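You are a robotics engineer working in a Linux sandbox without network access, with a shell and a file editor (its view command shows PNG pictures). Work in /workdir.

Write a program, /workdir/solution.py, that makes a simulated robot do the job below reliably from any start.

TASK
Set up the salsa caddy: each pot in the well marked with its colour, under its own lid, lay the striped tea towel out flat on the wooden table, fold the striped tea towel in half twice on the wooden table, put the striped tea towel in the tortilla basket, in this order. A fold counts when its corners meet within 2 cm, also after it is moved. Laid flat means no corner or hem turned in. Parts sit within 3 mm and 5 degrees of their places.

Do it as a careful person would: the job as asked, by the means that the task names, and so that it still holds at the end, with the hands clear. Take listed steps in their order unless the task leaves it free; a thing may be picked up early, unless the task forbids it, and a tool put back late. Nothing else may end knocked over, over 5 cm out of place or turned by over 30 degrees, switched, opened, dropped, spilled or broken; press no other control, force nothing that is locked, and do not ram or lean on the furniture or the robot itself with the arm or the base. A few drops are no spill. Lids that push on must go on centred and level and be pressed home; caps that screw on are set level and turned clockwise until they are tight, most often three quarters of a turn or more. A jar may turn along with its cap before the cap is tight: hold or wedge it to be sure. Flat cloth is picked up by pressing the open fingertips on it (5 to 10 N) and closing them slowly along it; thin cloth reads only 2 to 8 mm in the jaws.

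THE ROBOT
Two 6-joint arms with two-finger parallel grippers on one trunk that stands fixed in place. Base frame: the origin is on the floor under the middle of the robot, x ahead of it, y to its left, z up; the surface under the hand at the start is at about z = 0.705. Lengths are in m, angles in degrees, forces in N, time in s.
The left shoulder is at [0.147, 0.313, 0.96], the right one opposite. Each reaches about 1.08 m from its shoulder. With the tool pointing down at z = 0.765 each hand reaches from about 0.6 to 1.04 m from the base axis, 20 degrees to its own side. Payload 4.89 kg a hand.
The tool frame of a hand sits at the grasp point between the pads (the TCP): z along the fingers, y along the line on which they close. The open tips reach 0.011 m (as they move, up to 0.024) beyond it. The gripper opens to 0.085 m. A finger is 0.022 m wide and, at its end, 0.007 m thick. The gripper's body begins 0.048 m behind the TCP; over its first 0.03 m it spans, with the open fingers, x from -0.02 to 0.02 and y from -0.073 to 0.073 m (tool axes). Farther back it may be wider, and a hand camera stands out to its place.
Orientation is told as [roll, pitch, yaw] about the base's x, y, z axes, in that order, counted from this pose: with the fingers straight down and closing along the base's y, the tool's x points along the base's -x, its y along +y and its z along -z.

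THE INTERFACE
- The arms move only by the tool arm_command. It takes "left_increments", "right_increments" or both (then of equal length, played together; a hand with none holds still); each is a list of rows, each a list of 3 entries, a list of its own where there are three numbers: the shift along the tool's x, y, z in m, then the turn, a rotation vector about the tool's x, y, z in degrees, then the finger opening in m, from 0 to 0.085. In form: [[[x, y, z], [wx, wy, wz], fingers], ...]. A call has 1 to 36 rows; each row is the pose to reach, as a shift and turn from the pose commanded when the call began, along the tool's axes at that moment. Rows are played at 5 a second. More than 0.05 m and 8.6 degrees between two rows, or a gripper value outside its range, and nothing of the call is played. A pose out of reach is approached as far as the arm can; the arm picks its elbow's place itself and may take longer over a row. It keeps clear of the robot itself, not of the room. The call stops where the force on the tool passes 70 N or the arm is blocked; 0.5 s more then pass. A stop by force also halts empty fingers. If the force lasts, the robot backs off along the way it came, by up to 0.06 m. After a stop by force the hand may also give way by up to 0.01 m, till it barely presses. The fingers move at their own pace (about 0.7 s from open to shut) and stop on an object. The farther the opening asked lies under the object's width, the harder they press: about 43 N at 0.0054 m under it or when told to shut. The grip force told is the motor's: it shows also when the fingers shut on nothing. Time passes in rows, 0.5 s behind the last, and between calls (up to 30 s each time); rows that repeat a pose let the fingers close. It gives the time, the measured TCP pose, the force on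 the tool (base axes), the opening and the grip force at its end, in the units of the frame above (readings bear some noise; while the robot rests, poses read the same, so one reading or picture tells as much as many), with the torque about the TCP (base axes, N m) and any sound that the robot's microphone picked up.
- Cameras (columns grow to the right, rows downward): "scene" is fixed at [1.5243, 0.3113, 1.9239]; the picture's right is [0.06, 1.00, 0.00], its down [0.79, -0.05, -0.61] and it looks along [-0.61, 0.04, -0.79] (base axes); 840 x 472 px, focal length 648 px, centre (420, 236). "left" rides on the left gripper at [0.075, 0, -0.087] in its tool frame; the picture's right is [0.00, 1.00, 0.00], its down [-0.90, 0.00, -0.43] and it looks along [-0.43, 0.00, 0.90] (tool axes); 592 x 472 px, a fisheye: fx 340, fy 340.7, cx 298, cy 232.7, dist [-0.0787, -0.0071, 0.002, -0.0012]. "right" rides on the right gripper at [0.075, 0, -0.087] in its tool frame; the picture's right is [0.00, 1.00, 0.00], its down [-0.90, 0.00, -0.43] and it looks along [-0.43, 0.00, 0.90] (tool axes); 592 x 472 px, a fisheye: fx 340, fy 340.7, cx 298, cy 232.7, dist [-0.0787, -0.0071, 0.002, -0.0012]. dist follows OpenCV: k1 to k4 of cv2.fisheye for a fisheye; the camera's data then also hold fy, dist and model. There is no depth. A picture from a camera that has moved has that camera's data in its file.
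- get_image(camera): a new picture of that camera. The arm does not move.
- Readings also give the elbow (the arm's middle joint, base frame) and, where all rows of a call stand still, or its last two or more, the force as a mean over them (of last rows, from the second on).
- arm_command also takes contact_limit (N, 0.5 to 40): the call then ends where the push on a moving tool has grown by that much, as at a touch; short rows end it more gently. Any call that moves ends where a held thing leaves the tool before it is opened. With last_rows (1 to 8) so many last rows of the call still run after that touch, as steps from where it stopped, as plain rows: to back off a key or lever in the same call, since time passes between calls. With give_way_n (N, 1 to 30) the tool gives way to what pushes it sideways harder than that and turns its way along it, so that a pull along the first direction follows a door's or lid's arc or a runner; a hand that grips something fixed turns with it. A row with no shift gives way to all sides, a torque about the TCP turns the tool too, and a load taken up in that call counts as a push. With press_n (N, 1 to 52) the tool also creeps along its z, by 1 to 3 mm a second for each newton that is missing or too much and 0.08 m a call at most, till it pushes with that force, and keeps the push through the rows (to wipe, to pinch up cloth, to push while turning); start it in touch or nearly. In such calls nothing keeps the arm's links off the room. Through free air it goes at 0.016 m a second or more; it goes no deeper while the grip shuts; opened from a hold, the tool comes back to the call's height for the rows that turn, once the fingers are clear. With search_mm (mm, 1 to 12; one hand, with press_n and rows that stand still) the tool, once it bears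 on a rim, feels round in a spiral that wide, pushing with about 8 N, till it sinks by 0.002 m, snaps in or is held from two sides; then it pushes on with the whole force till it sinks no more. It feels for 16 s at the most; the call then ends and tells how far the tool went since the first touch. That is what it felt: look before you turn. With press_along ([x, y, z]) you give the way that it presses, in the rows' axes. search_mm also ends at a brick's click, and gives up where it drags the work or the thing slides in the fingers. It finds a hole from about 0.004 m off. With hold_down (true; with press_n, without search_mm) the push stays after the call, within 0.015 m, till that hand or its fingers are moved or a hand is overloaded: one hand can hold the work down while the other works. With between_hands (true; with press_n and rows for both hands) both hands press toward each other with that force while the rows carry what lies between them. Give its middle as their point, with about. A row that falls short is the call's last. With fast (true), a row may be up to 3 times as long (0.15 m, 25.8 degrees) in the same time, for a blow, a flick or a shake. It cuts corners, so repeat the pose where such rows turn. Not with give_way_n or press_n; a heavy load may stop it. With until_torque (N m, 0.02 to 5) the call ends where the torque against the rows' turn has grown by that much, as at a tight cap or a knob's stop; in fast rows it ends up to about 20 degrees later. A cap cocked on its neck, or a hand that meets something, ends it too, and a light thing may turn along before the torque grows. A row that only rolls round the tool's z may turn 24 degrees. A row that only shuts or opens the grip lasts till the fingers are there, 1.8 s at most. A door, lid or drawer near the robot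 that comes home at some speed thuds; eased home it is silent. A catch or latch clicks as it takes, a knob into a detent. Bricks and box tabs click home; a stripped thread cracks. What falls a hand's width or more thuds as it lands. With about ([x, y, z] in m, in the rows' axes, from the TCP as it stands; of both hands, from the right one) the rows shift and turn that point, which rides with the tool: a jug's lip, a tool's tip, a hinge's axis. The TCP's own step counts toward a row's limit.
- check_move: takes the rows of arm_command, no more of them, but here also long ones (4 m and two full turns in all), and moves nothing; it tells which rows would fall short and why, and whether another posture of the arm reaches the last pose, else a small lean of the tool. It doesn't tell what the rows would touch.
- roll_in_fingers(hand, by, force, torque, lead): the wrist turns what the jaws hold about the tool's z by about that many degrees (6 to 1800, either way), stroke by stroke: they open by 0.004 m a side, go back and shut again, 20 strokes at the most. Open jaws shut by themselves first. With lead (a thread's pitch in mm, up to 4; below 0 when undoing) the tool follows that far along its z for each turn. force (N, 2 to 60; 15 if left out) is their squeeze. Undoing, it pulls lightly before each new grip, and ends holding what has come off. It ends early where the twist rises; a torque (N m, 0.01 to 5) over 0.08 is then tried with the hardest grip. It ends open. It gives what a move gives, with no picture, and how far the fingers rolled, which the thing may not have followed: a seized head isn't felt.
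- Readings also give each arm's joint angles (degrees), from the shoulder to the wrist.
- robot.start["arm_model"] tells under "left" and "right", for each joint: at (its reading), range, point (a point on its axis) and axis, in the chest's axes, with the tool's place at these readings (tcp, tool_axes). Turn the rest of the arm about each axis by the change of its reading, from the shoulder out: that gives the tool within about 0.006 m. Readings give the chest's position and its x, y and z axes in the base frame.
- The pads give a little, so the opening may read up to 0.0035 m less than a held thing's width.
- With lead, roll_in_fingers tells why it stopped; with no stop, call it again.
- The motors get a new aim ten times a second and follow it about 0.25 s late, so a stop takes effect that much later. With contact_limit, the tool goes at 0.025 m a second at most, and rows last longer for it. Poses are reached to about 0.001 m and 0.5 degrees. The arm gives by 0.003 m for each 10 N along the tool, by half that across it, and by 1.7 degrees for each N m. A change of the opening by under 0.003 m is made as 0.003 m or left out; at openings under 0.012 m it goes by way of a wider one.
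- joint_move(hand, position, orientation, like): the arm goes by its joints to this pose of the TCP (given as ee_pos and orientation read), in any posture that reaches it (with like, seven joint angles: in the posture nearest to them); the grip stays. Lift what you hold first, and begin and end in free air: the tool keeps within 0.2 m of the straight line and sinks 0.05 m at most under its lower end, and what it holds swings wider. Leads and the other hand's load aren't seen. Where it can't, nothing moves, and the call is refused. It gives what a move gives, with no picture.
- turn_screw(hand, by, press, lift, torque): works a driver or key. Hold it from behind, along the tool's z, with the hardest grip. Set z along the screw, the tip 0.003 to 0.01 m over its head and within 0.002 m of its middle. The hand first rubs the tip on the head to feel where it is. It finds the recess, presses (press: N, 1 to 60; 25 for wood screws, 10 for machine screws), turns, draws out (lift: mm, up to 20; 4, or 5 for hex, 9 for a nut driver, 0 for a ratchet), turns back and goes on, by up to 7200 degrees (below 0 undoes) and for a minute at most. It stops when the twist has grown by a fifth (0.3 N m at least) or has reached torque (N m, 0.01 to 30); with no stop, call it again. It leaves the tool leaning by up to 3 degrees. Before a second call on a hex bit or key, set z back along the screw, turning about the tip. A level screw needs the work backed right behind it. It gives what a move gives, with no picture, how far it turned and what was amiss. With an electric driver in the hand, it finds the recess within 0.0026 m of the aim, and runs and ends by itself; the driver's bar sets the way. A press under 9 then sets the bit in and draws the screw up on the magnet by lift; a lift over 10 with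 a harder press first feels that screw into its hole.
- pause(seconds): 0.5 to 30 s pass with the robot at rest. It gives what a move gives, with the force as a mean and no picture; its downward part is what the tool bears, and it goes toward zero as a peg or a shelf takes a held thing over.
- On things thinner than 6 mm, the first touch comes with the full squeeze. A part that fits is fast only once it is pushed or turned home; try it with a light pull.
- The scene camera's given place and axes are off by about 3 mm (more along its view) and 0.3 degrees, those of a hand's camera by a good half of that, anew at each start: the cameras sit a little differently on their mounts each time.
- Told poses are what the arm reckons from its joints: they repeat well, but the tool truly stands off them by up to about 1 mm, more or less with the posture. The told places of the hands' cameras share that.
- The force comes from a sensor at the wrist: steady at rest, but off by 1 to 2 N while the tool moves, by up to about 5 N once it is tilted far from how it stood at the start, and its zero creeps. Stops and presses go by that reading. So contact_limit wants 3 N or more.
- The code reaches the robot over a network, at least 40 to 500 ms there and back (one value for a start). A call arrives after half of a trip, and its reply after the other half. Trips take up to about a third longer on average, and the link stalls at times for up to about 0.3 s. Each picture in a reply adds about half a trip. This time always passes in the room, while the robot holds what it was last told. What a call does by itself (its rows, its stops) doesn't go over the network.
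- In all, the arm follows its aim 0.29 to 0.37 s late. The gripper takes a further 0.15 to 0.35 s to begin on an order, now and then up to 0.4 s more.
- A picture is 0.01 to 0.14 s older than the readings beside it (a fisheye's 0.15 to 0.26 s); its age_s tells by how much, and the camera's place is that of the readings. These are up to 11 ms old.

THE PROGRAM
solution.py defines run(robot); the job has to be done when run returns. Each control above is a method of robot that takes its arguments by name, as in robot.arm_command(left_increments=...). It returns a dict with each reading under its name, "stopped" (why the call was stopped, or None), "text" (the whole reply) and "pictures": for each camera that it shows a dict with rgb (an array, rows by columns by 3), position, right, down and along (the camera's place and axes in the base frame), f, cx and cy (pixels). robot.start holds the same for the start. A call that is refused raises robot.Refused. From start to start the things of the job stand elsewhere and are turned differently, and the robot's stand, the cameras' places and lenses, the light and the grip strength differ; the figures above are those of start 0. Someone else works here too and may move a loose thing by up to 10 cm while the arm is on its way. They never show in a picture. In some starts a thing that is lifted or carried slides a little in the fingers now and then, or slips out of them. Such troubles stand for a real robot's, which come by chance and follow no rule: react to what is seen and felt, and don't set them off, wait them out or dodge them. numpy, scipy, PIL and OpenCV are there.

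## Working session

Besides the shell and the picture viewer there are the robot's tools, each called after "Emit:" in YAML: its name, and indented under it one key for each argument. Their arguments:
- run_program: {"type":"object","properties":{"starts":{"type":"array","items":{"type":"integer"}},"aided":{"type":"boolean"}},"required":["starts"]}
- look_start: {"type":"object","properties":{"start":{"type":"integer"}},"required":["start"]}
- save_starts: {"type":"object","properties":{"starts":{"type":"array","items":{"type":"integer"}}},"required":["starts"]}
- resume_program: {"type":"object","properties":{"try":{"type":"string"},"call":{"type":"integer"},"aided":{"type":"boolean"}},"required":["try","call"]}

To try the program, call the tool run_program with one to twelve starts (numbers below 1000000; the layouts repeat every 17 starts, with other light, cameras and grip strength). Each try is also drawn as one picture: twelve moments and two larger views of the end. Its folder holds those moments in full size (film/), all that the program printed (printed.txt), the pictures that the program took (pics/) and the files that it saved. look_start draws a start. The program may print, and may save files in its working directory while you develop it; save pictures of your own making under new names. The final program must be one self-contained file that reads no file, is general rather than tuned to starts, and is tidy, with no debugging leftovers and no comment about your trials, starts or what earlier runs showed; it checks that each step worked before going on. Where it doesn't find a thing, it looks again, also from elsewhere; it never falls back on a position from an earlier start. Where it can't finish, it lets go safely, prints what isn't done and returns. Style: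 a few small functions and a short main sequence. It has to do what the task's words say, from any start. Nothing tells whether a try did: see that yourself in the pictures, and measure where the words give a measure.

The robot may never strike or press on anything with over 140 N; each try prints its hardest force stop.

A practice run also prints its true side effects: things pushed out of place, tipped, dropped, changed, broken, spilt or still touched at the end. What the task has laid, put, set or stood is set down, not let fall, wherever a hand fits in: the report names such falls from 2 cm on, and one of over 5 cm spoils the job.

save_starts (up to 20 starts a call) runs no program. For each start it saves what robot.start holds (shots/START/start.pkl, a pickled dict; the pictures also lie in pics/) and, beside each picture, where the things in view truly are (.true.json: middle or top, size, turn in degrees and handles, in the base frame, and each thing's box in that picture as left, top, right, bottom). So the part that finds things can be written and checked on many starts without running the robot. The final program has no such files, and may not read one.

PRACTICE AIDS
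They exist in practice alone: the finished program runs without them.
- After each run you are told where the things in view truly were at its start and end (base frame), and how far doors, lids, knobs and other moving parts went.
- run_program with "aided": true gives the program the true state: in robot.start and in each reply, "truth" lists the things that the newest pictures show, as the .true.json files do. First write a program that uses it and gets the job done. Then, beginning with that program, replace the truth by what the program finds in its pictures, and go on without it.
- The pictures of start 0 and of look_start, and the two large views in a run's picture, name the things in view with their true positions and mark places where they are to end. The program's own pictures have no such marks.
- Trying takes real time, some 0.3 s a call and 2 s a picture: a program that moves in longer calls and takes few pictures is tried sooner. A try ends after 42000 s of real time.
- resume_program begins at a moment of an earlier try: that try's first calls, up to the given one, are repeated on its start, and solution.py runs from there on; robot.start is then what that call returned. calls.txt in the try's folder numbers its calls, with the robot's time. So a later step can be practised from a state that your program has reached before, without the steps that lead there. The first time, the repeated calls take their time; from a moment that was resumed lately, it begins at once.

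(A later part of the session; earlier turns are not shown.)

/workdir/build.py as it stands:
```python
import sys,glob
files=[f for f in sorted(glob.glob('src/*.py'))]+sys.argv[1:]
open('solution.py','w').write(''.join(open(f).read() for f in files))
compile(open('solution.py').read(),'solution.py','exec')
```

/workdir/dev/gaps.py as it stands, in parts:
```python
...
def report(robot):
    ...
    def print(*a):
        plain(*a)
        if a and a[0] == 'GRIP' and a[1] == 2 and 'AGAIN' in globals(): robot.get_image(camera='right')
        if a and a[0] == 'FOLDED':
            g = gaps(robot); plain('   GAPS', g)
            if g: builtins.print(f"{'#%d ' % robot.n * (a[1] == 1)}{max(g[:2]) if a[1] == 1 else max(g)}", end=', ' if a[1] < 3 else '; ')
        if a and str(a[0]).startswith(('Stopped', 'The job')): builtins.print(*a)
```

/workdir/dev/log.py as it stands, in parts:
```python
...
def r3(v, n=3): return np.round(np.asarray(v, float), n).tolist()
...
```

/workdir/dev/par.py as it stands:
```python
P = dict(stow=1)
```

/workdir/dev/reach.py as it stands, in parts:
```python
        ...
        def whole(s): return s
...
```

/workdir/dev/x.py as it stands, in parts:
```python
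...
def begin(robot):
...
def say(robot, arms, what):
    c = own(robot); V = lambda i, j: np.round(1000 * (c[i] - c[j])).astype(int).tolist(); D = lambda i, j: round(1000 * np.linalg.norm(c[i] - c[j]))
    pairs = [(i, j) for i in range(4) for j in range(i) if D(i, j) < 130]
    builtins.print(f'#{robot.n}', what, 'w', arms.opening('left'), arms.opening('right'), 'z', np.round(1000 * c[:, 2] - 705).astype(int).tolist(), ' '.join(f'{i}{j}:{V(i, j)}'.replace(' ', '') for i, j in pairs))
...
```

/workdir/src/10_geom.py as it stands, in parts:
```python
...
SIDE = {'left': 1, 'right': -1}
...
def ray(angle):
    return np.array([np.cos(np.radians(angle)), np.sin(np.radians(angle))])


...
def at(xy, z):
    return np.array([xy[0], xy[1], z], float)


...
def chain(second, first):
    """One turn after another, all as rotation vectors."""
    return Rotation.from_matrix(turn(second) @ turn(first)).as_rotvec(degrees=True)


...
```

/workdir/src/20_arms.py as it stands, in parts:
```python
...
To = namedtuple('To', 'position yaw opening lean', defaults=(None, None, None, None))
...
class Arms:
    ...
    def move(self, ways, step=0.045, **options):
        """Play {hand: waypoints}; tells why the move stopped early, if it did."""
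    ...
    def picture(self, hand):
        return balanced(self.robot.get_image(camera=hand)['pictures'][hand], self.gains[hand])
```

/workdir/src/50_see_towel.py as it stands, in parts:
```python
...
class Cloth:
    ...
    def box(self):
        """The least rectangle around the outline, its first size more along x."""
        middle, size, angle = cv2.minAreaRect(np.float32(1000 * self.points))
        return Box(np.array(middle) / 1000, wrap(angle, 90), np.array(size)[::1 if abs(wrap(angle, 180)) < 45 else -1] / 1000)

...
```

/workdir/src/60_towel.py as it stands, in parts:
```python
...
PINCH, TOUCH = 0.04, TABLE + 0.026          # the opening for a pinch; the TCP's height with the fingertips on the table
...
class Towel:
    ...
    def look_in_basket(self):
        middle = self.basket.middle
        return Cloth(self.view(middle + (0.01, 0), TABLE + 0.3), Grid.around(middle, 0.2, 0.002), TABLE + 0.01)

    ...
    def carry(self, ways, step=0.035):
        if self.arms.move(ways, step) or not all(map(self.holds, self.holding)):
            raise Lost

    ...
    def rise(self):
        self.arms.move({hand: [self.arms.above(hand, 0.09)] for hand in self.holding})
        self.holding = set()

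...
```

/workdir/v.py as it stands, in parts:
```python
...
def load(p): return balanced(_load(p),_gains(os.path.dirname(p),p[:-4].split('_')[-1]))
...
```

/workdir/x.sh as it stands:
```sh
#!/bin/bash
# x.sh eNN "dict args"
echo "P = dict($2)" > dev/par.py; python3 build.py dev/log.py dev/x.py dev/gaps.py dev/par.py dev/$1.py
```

```bash
cd /workdir && python3 - <<'E'
import json,glob,numpy as np
for s in range(100,117):
    f=glob.glob(f'shots/{s}/pics/*scene*.true.json')
    T=json.load(open(f[0]))
    if isinstance(T,dict): T=T.get('things',T)
    g=lambda n:[t for t in T if t['name']==n]
    t=g('wooden table')[0]; b=g('tortilla basket')[0]
    if s==100: print([ (x['name'], x.get('top') or x.get('middle'), x.get('size')) for x in T])
    tx,ty,_=t['top']; e=tx-.346; y=ty+.256
    print(s,s%17,round(e,3),round(y,3),'basket',b.get('top'),round(b['top'][0]-e,3),round(b['top'][1]-y,3),b['yaw'],b.get('size'))
E
cat dev/reach.py; sed -n 1,60p dev/kin.py; grep -n "" runs/074_start39/calls.txt | tail -25
```

```text
[('salsa pot', None, [0.054, 0.054, 0.048]), ('salsa lid', None, [0.054, 0.054, 0.029]), ('salsa pot', None, [0.054, 0.054, 0.048]), ('salsa lid', None, [0.054, 0.054, 0.029]), ('salsa pot', None, [0.054, 0.054, 0.048]), ('salsa lid', None, [0.054, 0.054, 0.029]), ('striped tea towel', None, None), ('wooden table', [0.786, -0.036, 0.705], [0.7, 2.319]), ('tortilla basket', [0.89, 0.309, 0.709], [0.278, 0.214]), ('salsa caddy', None, [0.215, 0.094, 0.024]), ('coffee mill crank', None, None), ('teal gym shorts', None, None), ('coffee mill', None, [0.14, 0.14, 0.166]), ('coffee mill drawer', None, None), ('salsa pot board', None, [0.245, 0.18, 0.009])]
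100 15 0.44 0.22 basket [0.89, 0.309, 0.709] 0.45 0.089 -78.0 [0.278, 0.214]
101 16 0.39 0.12 basket [0.872, 0.19, 0.709] 0.482 0.07 -90.0 [0.278, 0.214]
102 0 0.39 0.27 basket [0.87, 0.339, 0.709] 0.48 0.069 -99.0 [0.278, 0.214]
103 1 0.49 0.12 basket [0.961, 0.187, 0.709] 0.471 0.067 -96.0 [0.278, 0.214]
104 2 0.39 0.22 basket [0.828, 0.291, 0.709] 0.438 0.071 -85.0 [0.278, 0.214]
105 3 0.49 0.169 basket [0.944, 0.252, 0.709] 0.454 0.083 -80.0 [0.278, 0.214]
106 4 0.44 0.169 basket [0.892, 0.253, 0.709] 0.452 0.084 -99.0 [0.278, 0.214]
107 5 0.34 0.12 basket [0.79, 0.19, 0.709] 0.45 0.07 -87.0 [0.278, 0.214]
108 6 0.39 0.22 basket [0.842, 0.288, 0.709] 0.452 0.068 -78.0 [0.278, 0.214]
109 7 0.39 0.22 basket [0.828, 0.291, 0.709] 0.438 0.071 -82.0 [0.278, 0.214]
110 8 0.34 0.169 basket [0.802, 0.242, 0.709] 0.462 0.073 -81.0 [0.278, 0.214]
111 9 0.44 0.12 basket [0.886, 0.213, 0.709] 0.446 0.093 -87.0 [0.278, 0.214]
112 10 0.49 0.12 basket [0.941, 0.186, 0.709] 0.451 0.066 -94.0 [0.278, 0.214]
113 11 0.39 0.169 basket [0.876, 0.24, 0.709] 0.486 0.071 -90.0 [0.278, 0.214]
114 12 0.44 0.169 basket [0.889, 0.25, 0.709] 0.449 0.081 -84.0 [0.278, 0.214]
115 13 0.49 0.169 basket [0.938, 0.233, 0.709] 0.448 0.064 -98.0 [0.278, 0.214]
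116 14 0.44 0.22 basket [0.924, 0.313, 0.709] 0.484 0.093 -102.0 [0.278, 0.214]

def run(robot):
    arms = Arms(robot)
    class Fake:
        def __init__(s, c, w, l): s.c = np.array(c); s.w, s.l = w, l; s.area = 1; s.points = s.c[None]
        def box(s): return Box(s.c, 0, np.array([s.w, s.l]))
        def whole(s): return s
        def white_side(s): return ray(90)
        def stripes(s, xy): return 90
        def halving_line(s, inset=0): return s.c + np.outer((-1, 1), ray(0)) * (s.w / 2 - np.array(inset))[..., None]
        def pinch_spot(s, p, angles, m): return p + .02 * unit(s.c - p), angles[0]
        def tips(s): return [Tip(s.c + d, -unit(d), 0, 0, 1, .2) for d in ((.14, .2), (-.14, -.2), (.14, -.2), (-.14, .2))]
    global Cloth, find_step
    find_step = lambda picture, point, *a: point
    for ex, yc, bx, by in ((.486, .169, .98, .252), (.486, .12, .98, .187), (.436, .22, .93, .313), (.386, .27, .88, .339), (.336, .12, .83, .19)):
        print('layout', ex, yc)
        t = Towel(arms, Caddy({'red': np.array([ex + .14, yc + .33])}, ray(0))); t.basket = Box(np.array([bx, by]), 0, BASKET)
        f = Fake((ex + .16, yc), WIDE, LONG); Cloth = lambda *a: f
        def go(name, *a):
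            print('  ', name)
            try: t.look(); getattr(t, name)(*a)
            except Lost: print('   lost'); t.put_down()
        Tip.__new__.__defaults__ = (); f.pinch_spot = lambda p, angles, m: (p + .02 * unit(f.c - p), angles[0]); go('open_up', f, 0)
        go('fold', f.halving_line(.016), FOLDS[0]); f = Fake((ex + .16, yc), LONG / 2, WIDE); go('fold', t.bare_hem(f), FOLDS[1]); f = Fake((ex + .145, by), *PACKET); go('stow', f)
        t.look_in_basket(); f.c = t.basket.middle; print('   fetch'); t.fetch(f)
def r3(v, n=3): return ''
import numpy as np, pickle
from scipy.spatial.transform import Rotation as Rot
from scipy.optimize import least_squares
DOWN = np.diag([-1.0, 1.0, -1.0])
def ori(roll=0, pitch=0, yaw=0):
    return Rot.from_euler('xyz', [roll, pitch, yaw], degrees=True).as_matrix() @ DOWN
S = pickle.load(open('/workdir/shots/0/start.pkl', 'rb'))
M = S['arm_model']; CH = np.array(S['chest position'])
IDX = [0, 1, 3, 4, 5, 6]
def fk(h, q):
    m = M[h]; R = np.eye(3); t = np.zeros(3); pts = []
    for i, a in zip(IDX, q):
        p = np.array(m['point'][i]); ax = np.array(m['axis'][i])
        pts.append(R @ p + t + CH)
        r = Rot.from_rotvec(ax * np.radians(a - m['at'][i])).as_matrix()
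        t = t + R @ (p - r @ p); R = R @ r
    return R @ np.array(m['tcp']) + t + CH, R @ np.array(m['tool_axes']).T, np.array(pts)
def ik(h, p, R, q0=None):
    m = M[h]; q0 = np.array([m['at'][i] for i in IDX]) if q0 is None else q0
    lo = np.array([m['range'][i][0] for i in IDX]); hi = np.array([m['range'][i][1] for i in IDX])
    def f(q):
        a, A, _ = fk(h, q)
        return np.r_[a - p, .3 * Rot.from_matrix(A.T @ R).as_rotvec()]
    r = least_squares(f, np.clip(q0, lo + .01, hi - .01), bounds=(lo, hi))
    return r.x, np.linalg.norm(r.fun)
if __name__ == '__main__':
    np.set_printoptions(precision=3, suppress=True)
    print(fk('right', [37.4, 59.7, 61.2, 120.9, 89.7, 37.3]))
    for h, p, o in [('right', [.567, .221, 1.132], (0, 0, 0)), ('right', [.55, .1, 1.25], (45, 0, 0)), ('right', [.55, .1, 1.25], (0, 0, 0)),('right', [.55, .1, 1.25], (60, 0, 0)),
                    ('left', [.55, .3, 1.25], (0, 0, 0)), ('left', [.96, .19, .74], (0, 0, 0)), ('left', [.96, .19, .74], (0, -20, 0)), ('left', [.25, .4, .8], (0, 0, 0)),('left', [.3, .35, 1.0], (0, 0, 0)), ('right', [.25, -.05, .8], (0, 0, 0)), ('left', [.467, .45, .76], (0, 0, 0))]:
        q, e = ik(h, np.array(p), ori(*o)); print(h, p, o, q, round(e, 4))
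91:91 177.2 s arm_command
92:92 178.3 s arm_command
93:93 181.1 s arm_command
94:94 182.7 s arm_command
95:95 184.0 s arm_command
96:96 190.5 s arm_command
97:97 194.5 s arm_command
98:98 195.9 s arm_command
99:99 197.4 s arm_command
100:100 198.8 s arm_command
101:101 202.0 s arm_command
102:102 202.2 s get_image
103:103 203.9 s arm_command
104:104 204.1 s get_image
105:105 206.3 s arm_command
106:106 206.5 s get_image
107:107 210.4 s arm_command
108:108 212.2 s arm_command
109:109 213.7 s arm_command
110:110 218.1 s arm_command
111:111 219.9 s arm_command
112:112 221.3 s arm_command
113:113 222.4 s arm_command
114:114 225.7 s arm_command
115:115 225.9 s get_image
```

```bash
cd /workdir && cat > dev/e55.py <<'E'
def run(robot):
    robot, arms, t = begin(robot); report(robot)
    say(robot, arms, f'start {t.basket}')
    L, R = np.array(P['l']), np.array(P['r'])
    mid, half = (L + R) / 2, (L[1] - R[1]) / 2
    def hands(*poses, opening=None):
        return {hand: [To(at(np.add(xy, side * half * ray(90)), TOUCH + rise), 90, opening,
                          chain([0, tilt, 0], max(side, 0) * 12 * at(ray(180), 0))) for xy, rise, tilt in poses] for hand, side in SIDE.items()}
    o, tilt, z = P.get('o', .045), P.get('tilt', 12), P.get('z', .008)
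    start = mid + (P.get('dx', 0), 0)
    arms.move(hands((start, .06, tilt), opening=o))
    for h in SIDE: arms.picture(h)
    arms.move(hands((start, z, tilt)), step=.005, contact_limit=6)
    for h in SIDE: arms.picture(h)
    end = mid + (P.get('ex', 0), 0)
    ways = {h: [] for h in SIDE}
    for s in (.25, .5, .75, 1):
        for h, w in hands((start + s * (end - start), z, tilt), opening=o * (1 - s)).items(): ways[h] += w
    arms.move(ways); say(robot, arms, 'regrasped')
    for h in SIDE: arms.picture(h)
    t.holding = set(SIDE)
    b = t.basket.middle
    def over(d, rise, tilt): return (b + (d, 0), rise, tilt)
    t.carry(hands(over(-.16, .085, 0), over(-.07, .09, 0), over(.005, .05, -10)), .02); say(robot, arms, 'over')
    t.carry(hands(over(.04, .03, -15), over(.06, .014, -15)), .015); say(robot, arms, 'in')
    arms.move({h: [To(opening=.02)] for h in SIDE})
    t.rise()
    cloth = t.look_in_basket().whole(); say(robot, arms, f'{r3(cloth.box().size)} {r3(cloth.box().middle - t.basket.middle)}')
E
./x.sh e55 "l=(.5507,.2894),r=(.5498,.0807),dx=.008,ex=0" && cat z.py | head -40; cat zs.py; grep -n "#9[5-9]\|#10[0-9]" runs/074_start39/log.txt | head; tail -30 runs/074_start39/log.txt | cut -c1-220
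```

```text
"""python3 z.py RUNDIR [r0 r1 c0 c1 scale cols] -> viz/a.png: crops of the right-camera pictures"""
import sys,glob,cv2,numpy as np
a=[float(x) for x in sys.argv[2:]]; r0,r1,c0,c1,s,cols=a+[185,300,120,480,2,2][len(a):]; cols=int(cols)
I=[cv2.resize(cv2.imread(f)[int(r0):int(r1),int(c0):int(c1)],None,fx=s,fy=s,interpolation=cv2.INTER_CUBIC) for f in sorted(glob.glob(f'runs/{sys.argv[1]}*/pics/*right.png'))]
I+=[0*I[0]]*(-len(I)%cols); cv2.imwrite('viz/a.png',np.vstack([np.hstack(I[i:i+cols]) for i in range(0,len(I),cols)]))
import glob,cv2,numpy as np,sys
ims=[]
for r in sys.argv[1:]:
    r,_,k=r.partition(':')
    for f in [f for f in sorted(glob.glob(f'runs/{r}_start*/pics/*t.png')) if '/000_' not in f and (k or 'right' in f)][slice(*eval(k)) if k else slice(None)]:
        im=np.ascontiguousarray(cv2.resize(cv2.imread(f)[190:310,216:376],None,fx=2.2,fy=2.2,interpolation=cv2.INTER_CUBIC)[::-1,::-1]); cv2.putText(im,r+' '+f.split('/')[-1][:5],(2,12),0,.4,(255,0,0)); ims.append(im)
n=min(len(ims),4); ims+=[0*ims[0]]*(-len(ims)%n)
cv2.imwrite('viz/b.png',np.vstack([np.hstack(ims[i:i+n]) for i in range(0,len(ims),n)]))
#24 t=196/307 r [0.5496,0.0806,0.738] o=[12.0,0.1,89.9] F=[0.3,-0.2,0.3] w=0.0195 g=0.0  
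   TOWEL [[0.405,0.089,0.708],[0.404,0.092,0.706],[0.4,0.09,0.713],[0.404,0.085,0.709]] open 0.26 top 0.726
#25 t=197/317 l [0.5576,0.2898,0.7785] o=[12.2,11.8,92.2] F=[0.3,0.0,-0.4] w=0.0195 g=0.0  
#25 t=197/317 r [0.5573,0.0803,0.7785] o=[12.0,0.1,89.8] F=[0.3,0.3,-0.6] w=0.0195 g=0.0  
   TOWEL [[0.405,0.089,0.708],[0.404,0.092,0.706],[0.401,0.089,0.713],[0.404,0.085,0.709]] open 0.27 top 0.725
#26 t=199/320 l [0.5578,0.2889,0.8685] o=[12.2,11.8,92.2] F=[-0.2,0.1,0.2] w=0.0195 g=0.1  
#26 t=199/320 r [0.557,0.0806,0.8688] o=[11.9,0.1,89.9] F=[0.0,-0.7,-0.6] w=0.0195 g=0.1  
#27 t=202/327 l [0.5157,0.1199,1.1586] o=[0.2,0.1,-0.1] F=[0.1,0.4,-0.1] w=0.0851 g=0.1  
#27 t=202/327 r [0.4588,-0.3005,1.0797] o=[0.1,0.0,-0.1] F=[0.6,0.4,-0.1] w=0.0851 g=0.1  
#28 PIC left
#29 t=204/335 l [0.4999,0.1902,1.0042] o=[0.0,0.2,0.1] F=[0.5,-0.1,0.2] w=0.0851 g=0.0  
#29 t=204/335 r [0.4588,-0.3001,1.0799] o=[-0.1,0.1,0.0] F=[0.5,-0.3,0.1] w=0.0851 g=0.1  
#30 PIC left
#31 t=206/344 l [0.7606,0.189,1.0492] o=[0.1,0.3,0.1] F=[0.1,0.6,0.1] w=0.0851 g=0.2  
#31 t=206/344 r [0.4587,-0.3001,1.08] o=[-0.1,0.1,0.1] F=[-0.3,0.0,0.6] w=0.0851 g=0.1  
#32 PIC left
#33 t=210/355 l [0.5612,0.1881,0.7604] o=[0.3,0.0,88.9] F=[0.7,0.3,-0.4] w=0.0499 g=0.0  
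#34 t=212/361 l [0.5613,0.188,0.7384] o=[0.2,0.0,88.9] F=[0.3,0.5,0.6] w=0.0499 g=0.0 {'contact_limit': 6} 
#35 t=214/371 l [0.5465,0.1886,0.7409] o=[0.1,0.0,88.8] F=[1.7,-0.2,5.4] w=0.0019 g=34.1  
   TOWEL [[0.405,0.089,0.708],[0.404,0.092,0.706],[0.407,0.088,0.712],[0.403,0.085,0.709]] open 0.26 top 0.724
#36 t=218/418 l [0.8403,0.1837,0.7796] o=[-15.1,0.1,89.9] F=[0.0,-0.4,-0.1] w=0.0016 g=34.1  
   TOWEL [[0.725,0.077,0.712],[0.724,0.081,0.71],[0.734,0.07,0.716],[0.724,0.072,0.713]] open 0.23 top 0.76
#37 t=220/438 l [0.8831,0.1836,0.7512] o=[-26.8,-0.1,89.9] F=[0.0,-0.4,0.3] w=0.0016 g=33.5  
   TOWEL [[0.757,0.084,0.712],[0.756,0.088,0.71],[0.765,0.076,0.716],[0.755,0.079,0.713]] open 0.25 top 0.734
#38 t=221/451 l [0.883,0.1838,0.7512] o=[-26.8,-0.1,89.9] F=[0.4,-0.3,0.1] w=0.0195 g=0.0  
   TOWEL [[0.757,0.084,0.712],[0.756,0.088,0.71],[0.766,0.076,0.716],[0.755,0.079,0.713]] open 0.26 top 0.728
#39 t=222/455 l [0.8838,0.1836,0.8408] o=[-26.8,-0.1,89.9] F=[1.1,-0.4,-0.7] w=0.0195 g=0.0  
#40 t=226/462 l [0.8456,0.1826,1.003] o=[0.2,0.1,-0.1] F=[0.1,0.6,-0.7] w=0.0851 g=0.1  
#40 t=226/462 r [0.4593,-0.3001,1.0797] o=[-0.1,0.1,0.0] F=[0.1,-0.1,0.0] w=0.0851 g=0.0  
#41 PIC left
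```

Emit:
resume_program:
  try: "074_start39"
  call: 100
  aided: true

```text
start 39: the program ran to its end; ended at 220 s after 15 calls; force stops 0; side effects: none; picture: runs/076_start39/film.png
truly, at the start (base frame, m): salsa pot middle [0.668, 0.537, 0.738], turned 88.0 degrees; salsa lid middle [0.574, 0.394, 0.726], turned -50.0 degrees; salsa pot middle [0.686, 0.415, 0.738], turned -78.0 degrees; salsa lid middle [0.568, 0.658, 0.726], turned 167.0 degrees; salsa pot middle [0.668, 0.665, 0.736], turned 127.0 degrees; salsa lid middle [0.57, 0.539, 0.728], turned -133.0 degrees; striped tea towel middle [0.519, 0.18, 0.73], its own corners [[0.504, 0.141, 0.706], [0.494, 0.3, 0.706], [0.535, 0.242, 0.706], [0.531, 0.019, 0.706]], 22% lying open; wooden table top [0.686, -0.136, 0.705], turned 0.0 degrees; tortilla basket top [0.79, 0.19, 0.709], turned -87.0 degrees; salsa caddy middle [0.467, 0.52, 0.717], turned -90.0 degrees; salsa pot board middle [0.635, 0.531, 0.709], turned -87.0 degrees; coffee mill crank middle [0.69, -0.337, 0.903], turned to 0.0 degrees (shut 0.0, open 360.0); tortilla basket middle [0.79, 0.19, 0.725], turned -87.0 degrees
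truly, at the end (base frame, m): salsa pot middle [0.668, 0.537, 0.738], turned 88.0 degrees; salsa lid middle [0.574, 0.394, 0.726], turned -50.0 degrees; salsa pot middle [0.686, 0.415, 0.738], turned -78.0 degrees; salsa lid middle [0.568, 0.658, 0.726], turned 167.0 degrees; salsa pot middle [0.668, 0.665, 0.736], turned 127.0 degrees; salsa lid middle [0.57, 0.539, 0.728], turned -133.0 degrees; striped tea towel middle [0.825, 0.19, 0.713], its own corners [[0.753, 0.087, 0.712], [0.753, 0.09, 0.71], [0.75, 0.087, 0.716], [0.751, 0.084, 0.713]], 25% lying open; wooden table top [0.686, -0.136, 0.705], turned 0.0 degrees; tortilla basket top [0.824, 0.185, 0.709], turned -90.0 degrees; tortilla basket middle [0.824, 0.185, 0.725], turned -90.0 degrees; coffee mill crank middle [0.69, -0.337, 0.903], turned to 0.0 degrees (shut 0.0, open 360.0); teal gym shorts middle [0.47, -0.283, 0.74], its own corners (two of the hem, then the upper outer ends) [[0.519, -0.294, 0.706], [0.514, -0.177, 0.706], [0.403, -0.164, 0.71], [0.38, -0.312, 0.707]], the middle of its top edge [0.449, -0.206, 0.706], 18% lying open; coffee mill middle [0.69, -0.27, 0.788], turned -90.0 degrees; coffee mill drawer middle [0.668, -0.27, 0.737], slid to 0.0 (shut 0.0, open 0.075); mug middle [0.644, -0.431, 0.751], turned 150.0 degrees; coffee dripper middle [0.907, -0.228, 0.864], turned 170.0 degrees
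truly, parts that move: coffee mill crank turns from 0 (shut) to 360 (open) degrees: 0 at the start, 0 to 0 on the way, 0 at the end; coffee mill drawer slides from 0 (shut) to 75 (open) mm: 0 at the start, 0 to 0 on the way, 0 at the end
#0 start Box(middle=array([0.824, 0.185]), angle=0.0, size=array([0.214, 0.278])) w 0.0195 0.0195 z [3, 1, 8, 4] 10:[-1,3,-2] 20:[-4,0,5] 21:[-3,-3,7] 30:[-1,-4,1] 31:[0,-7,3] 32:[3,-4,-4]
#7 regrasped w 0.0029 0.0016 z [3, 1, 8, 4] 10:[0,3,-2] 20:[-4,0,5] 21:[-4,-3,7] 30:[-2,-4,1] 31:[-2,-7,3] 32:[2,-4,-4]
#10 over w 0.0029 0.0016 z [9, 5, 26, 14] 10:[0,2,-4] 20:[-1,0,17] 21:[-1,-2,21] 30:[-1,-4,5] 31:[-1,-6,9] 32:[0,-4,-12]
#11 in w 0.0029 0.0016 z [7, 5, 11, 8] 10:[0,3,-2] 20:[-6,1,4] 21:[-6,-2,6] 30:[-2,-3,1] 31:[-2,-6,3] 32:[4,-4,-3]
#15 [0.16, 0.224] [0.004, 0.004] w 0.0851 0.0848 z [7, 5, 11, 8] 10:[0,3,-2] 20:[-3,0,4] 21:[-3,-3,6] 30:[-2,-3,1] 31:[-2,-6,3] 32:[1,-3,-3]
```

```bash
cd /workdir; ls runs/076_start39/pics; python3 - <<'E'
import glob,cv2,numpy as np
F=[f for f in sorted(glob.glob('runs/076_start39/pics/*.png')) if '/000_' not in f]
I=[cv2.imread(f) for f in F]
I=[cv2.resize(i,(444,354)) for i in I]
I+=[0*I[0]]*(-len(I)%4)
cv2.imwrite('viz/a.png',np.vstack([np.hstack(I[i:i+4]) for i in range(0,len(I),4)]))
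print(F)
E
```

```text
130_left.json
130_left.png
131_right.json
131_right.png
133_left.json
133_left.png
134_right.json
134_right.png
137_left.json
137_left.png
138_right.json
138_right.png
145_left.json
145_left.png
['runs/076_start39/pics/130_left.png', 'runs/076_start39/pics/131_right.png', 'runs/076_start39/pics/133_left.png', 'runs/076_start39/pics/134_right.png', 'runs/076_start39/pics/137_left.png', 'runs/076_start39/pics/138_right.png', 'runs/076_start39/pics/145_left.png']
```

View /workdir/viz/a.png

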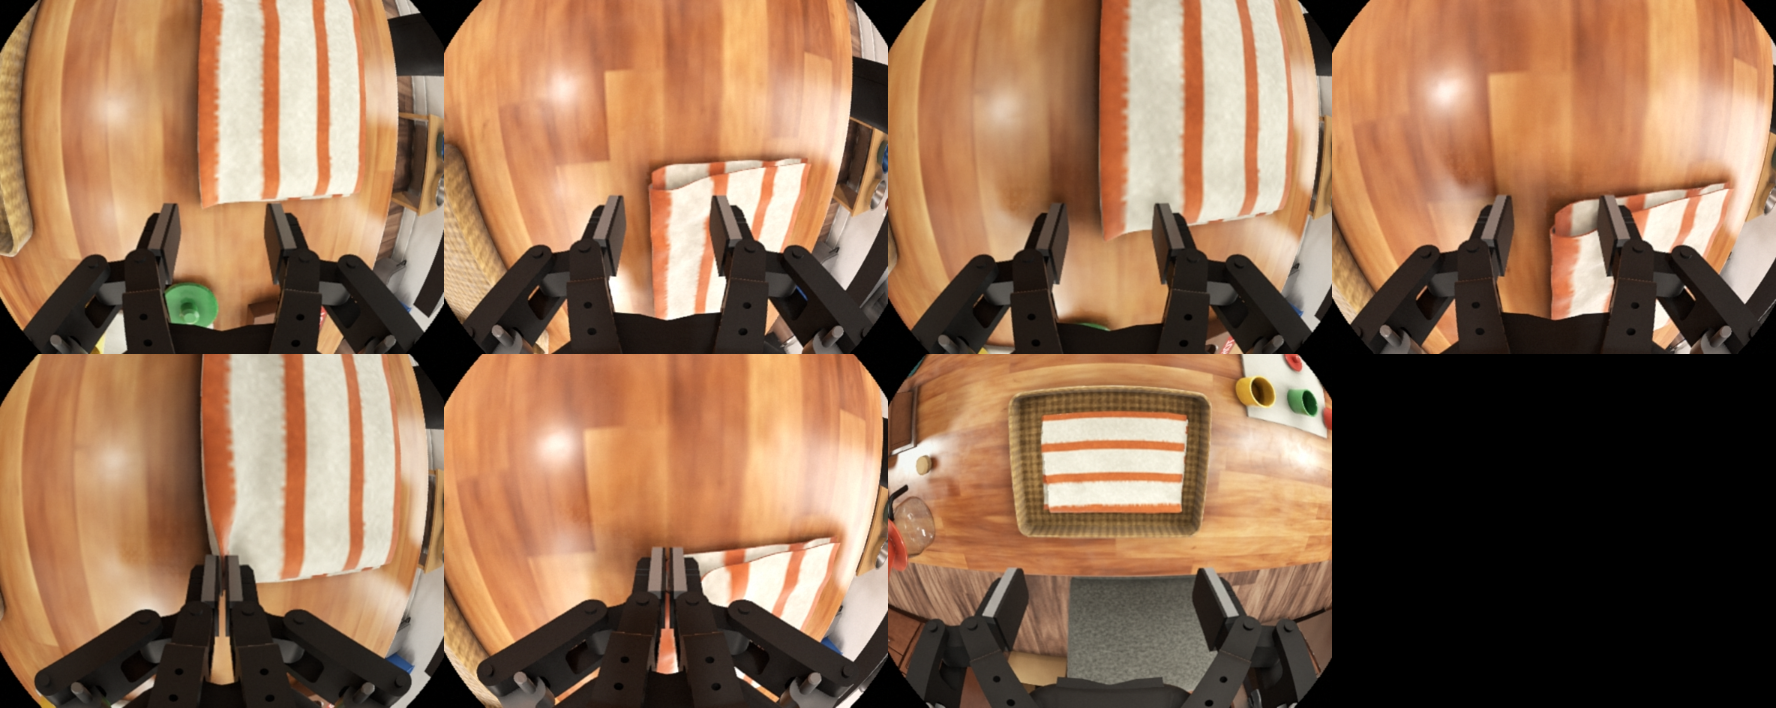

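```bash
cd /workdir && python3 - <<'E'
import glob,json,numpy as np
for run in ('017','049','075'):
  for d in sorted(glob.glob(f'runs/{run}_start*')):
    last=None; out=[]
    for f in sorted(glob.glob(d+'/truth*.json')):
        for t in json.load(open(f)):
            if t['name']=='tortilla basket' and 'top' in t:
                p=np.array(t['top'][:2]+[t['yaw']/1000])
                if last is None: first=p
                elif np.abs(p-last).max()>.0025: out.append(f"{f[-8:-5]}:{np.round(1000*(p-last)).astype(int).tolist()}")
                last=p
    print(d[5:],' '.join(out))
E
grep -n "70 N\|force" runs/075_start84/log.txt | head -5 | cut -c1-250
```

```text
017_start50 
017_start51 017:[10, 2, 9]
017_start52 107:[15, -1, 6]
017_start53 017:[37, -3, -5]
017_start54 112:[37, 0, -10]
017_start55 017:[30, -3, 9]
017_start56 113:[33, -1, -3]
017_start57 017:[28, 1, -12]
017_start58 126:[34, -1, -8]
017_start59 015:[24, -3, -9]
017_start60 114:[33, 2, -3]
017_start61 017:[36, -1, 4]
049_start62 
049_start63 017:[33, -3, -6]
049_start64 017:[36, 0, 8]
049_start65 017:[-2, -4, 12]
049_start66 017:[31, 1, -12]
049_start67 
049_start68 017:[13, 0, 9]
049_start69 017:[13, 0, 6]
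049_start70 017:[33, 1, -5]
049_start71 017:[37, -2, -10]
049_start72 017:[31, 0, 9]
049_start73 017:[33, -3, -3]
075_start74 017:[36, -4, -12]
075_start75 017:[29, 0, -8] 025:[22, -1, 0]
075_start76 015:[30, 0, -9]
075_start77 017:[29, -3, -3]
075_start78 017:[35, 1, 4]
075_start79 
075_start80 017:[31, -2, -6]
075_start81 017:[37, -1, 8]
075_start82 017:[-2, -4, 12]
075_start83 017:[28, -1, -12]
075_start84 
075_start85 017:[0, -1, 9]
22:#14 t=24/60 l [0.5536,0.2794,0.7347] o=[-0.1,0.2,105.0] F=[0.7,-0.1,2.7] w=0.0404 g=0.4 {'contact_limit': 4} stopped in row 10 (left hand): the force on the tool changed by as much as was asked; the commanded pose now lies on the row's line,as far
53:#29 t=67/477 r [0.5813,0.073,0.729] o=[0.1,0.1,-40.6] F=[-0.6,-0.8,2.2] w=0.0408 g=1.0 {'contact_limit': 4} stopped in row 10 (right hand): the force on the tool changed by as much as was asked; the commanded pose now lies on the row's line,as far
66:#35 t=79/628 l [0.5633,0.2607,1.0399] o=[-0.2,0.1,0.0] F=[0.6,-2.8,-0.2] w=0.0032 g=29.6 {'contact_limit': 3} stopped in row 7 (left hand): the force on the tool changed by as much as was asked; the commanded pose now lies on the row's line,as far
67:#35 t=79/628 r [0.5654,-0.025,1.0401] o=[0.0,0.4,0.1] F=[-0.6,2.1,0.6] w=0.0024 g=29.3 {'contact_limit': 3} stopped in row 7 (left hand): the force on the tool changed by as much as was asked; the commanded pose now lies on the row's line,as far a
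81:#42 t=100/850 l [0.4932,0.1714,0.7293] o=[0.3,-0.2,82.8] F=[-0.2,-0.2,2.6] w=0.0404 g=0.5 {'contact_limit': 4} stopped in row 10 (left hand): the force on the tool changed by as much as was asked; the commanded pose now lies on the row's line,as f
```

```bash
cd /workdir && grep -n "stopped" runs/075_start84/log.txt | grep -v "changed by as much" | cut -c1-330; grep -n "FOLDED 2" runs/075_start{74,75,76,77,78,79,80,81,82,83,84,85}/log.txt | cut -c1-120; cat seq.py | head -30
```

```text
676:#288 t=687/4020 l [0.4308,0.2425,0.7313] o=[0.1,0.2,0.0] F=[0.8,-0.3,1.3] w=0.0108 g=0.1 {'press_n': 6} stopped in row 6 (left hand): the force on the tool passed its limit at 70 N (the readings are from after the stop); the commanded pose is now the mea
677:#288 t=687/4020 r [0.4307,-0.0101,0.7318] o=[-0.2,-0.2,0.0] F=[0.2,-0.4,1.9] w=0.012 g=0.9 {'press_n': 6} stopped in row 6 (left hand): the force on the tool passed its limit at 70 N (the readings are from after the stop); the commanded pose is now the mea
runs/075_start74/log.txt:316:FOLDED 2 [0.162, 0.224] 0.96
runs/075_start75/log.txt:237:FOLDED 2 [0.164, 0.224] 0.97
runs/075_start75/log.txt:530:FOLDED 2 [0.166, 0.224] 0.96
runs/075_start76/log.txt:227:FOLDED 2 [0.223, 0.318] 0.92
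runs/075_start76/log.txt:298:FOLDED 2 [0.226, 0.245] 0.78
runs/075_start76/log.txt:536:FOLDED 2 [0.164, 0.226] 0.96
runs/075_start76/log.txt:926:FOLDED 2 [0.166, 0.22] 0.97
runs/075_start77/log.txt:803:FOLDED 2 [0.156, 0.202] 0.76
runs/075_start78/log.txt:390:FOLDED 2 [0.16, 0.22] 0.97
runs/075_start78/log.txt:715:FOLDED 2 [0.161, 0.222] 0.96
runs/075_start79/log.txt:290:FOLDED 2 [0.155, 0.161] 0.78
runs/075_start80/log.txt:503:FOLDED 2 [0.158, 0.22] 0.95
runs/075_start80/log.txt:944:FOLDED 2 [0.155, 0.158] 0.73
runs/075_start81/log.txt:377:FOLDED 2 [0.165, 0.226] 0.95
runs/075_start81/log.txt:950:FOLDED 2 [0.163, 0.222] 0.97
runs/075_start82/log.txt:228:FOLDED 2 [0.168, 0.24] 0.93
runs/075_start83/log.txt:268:FOLDED 2 [0.163, 0.223] 0.98
runs/075_start83/log.txt:569:FOLDED 2 [0.161, 0.221] 0.95
runs/075_start83/log.txt:1076:FOLDED 2 [0.163, 0.222] 0.97
runs/075_start84/log.txt:438:FOLDED 2 [0.161, 0.224] 0.98
runs/075_start85/log.txt:621:FOLDED 2 [0.159, 0.223] 0.98
runs/075_start85/log.txt:1070:FOLDED 2 [0.16, 0.224] 0.97
import sys,re
run=sys.argv[1]
for s in sys.argv[2:]:
    out=[]; op=None; n=0
    for l in open(f'runs/{run}_start{s}/log.txt'):
        m=re.match(r'#(\d+)',l); n=int(m[1]) if m else n
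        if 'TOWEL' in l: op=l.split('open ')[1].split()[0]
        if l.startswith('LOOK'): out.append(f"| #{n} {op} u{float(l.split()[2][:-1]):.1f}")
        elif l.startswith('DO'): out.append(''.join(l.split()[1:]))
        elif 'SPAN' in l: out.append(l.split()[1][1:4])
        elif l.startswith('FOLDED'): out.append('F'+l.split()[1][5:8])
        elif 'GAPS' in l: out.append(l.strip()[5:].replace(' ',''))
        elif l.startswith(('LOST',)): out.append(l.strip())
    print(s,' '.join(out))
```

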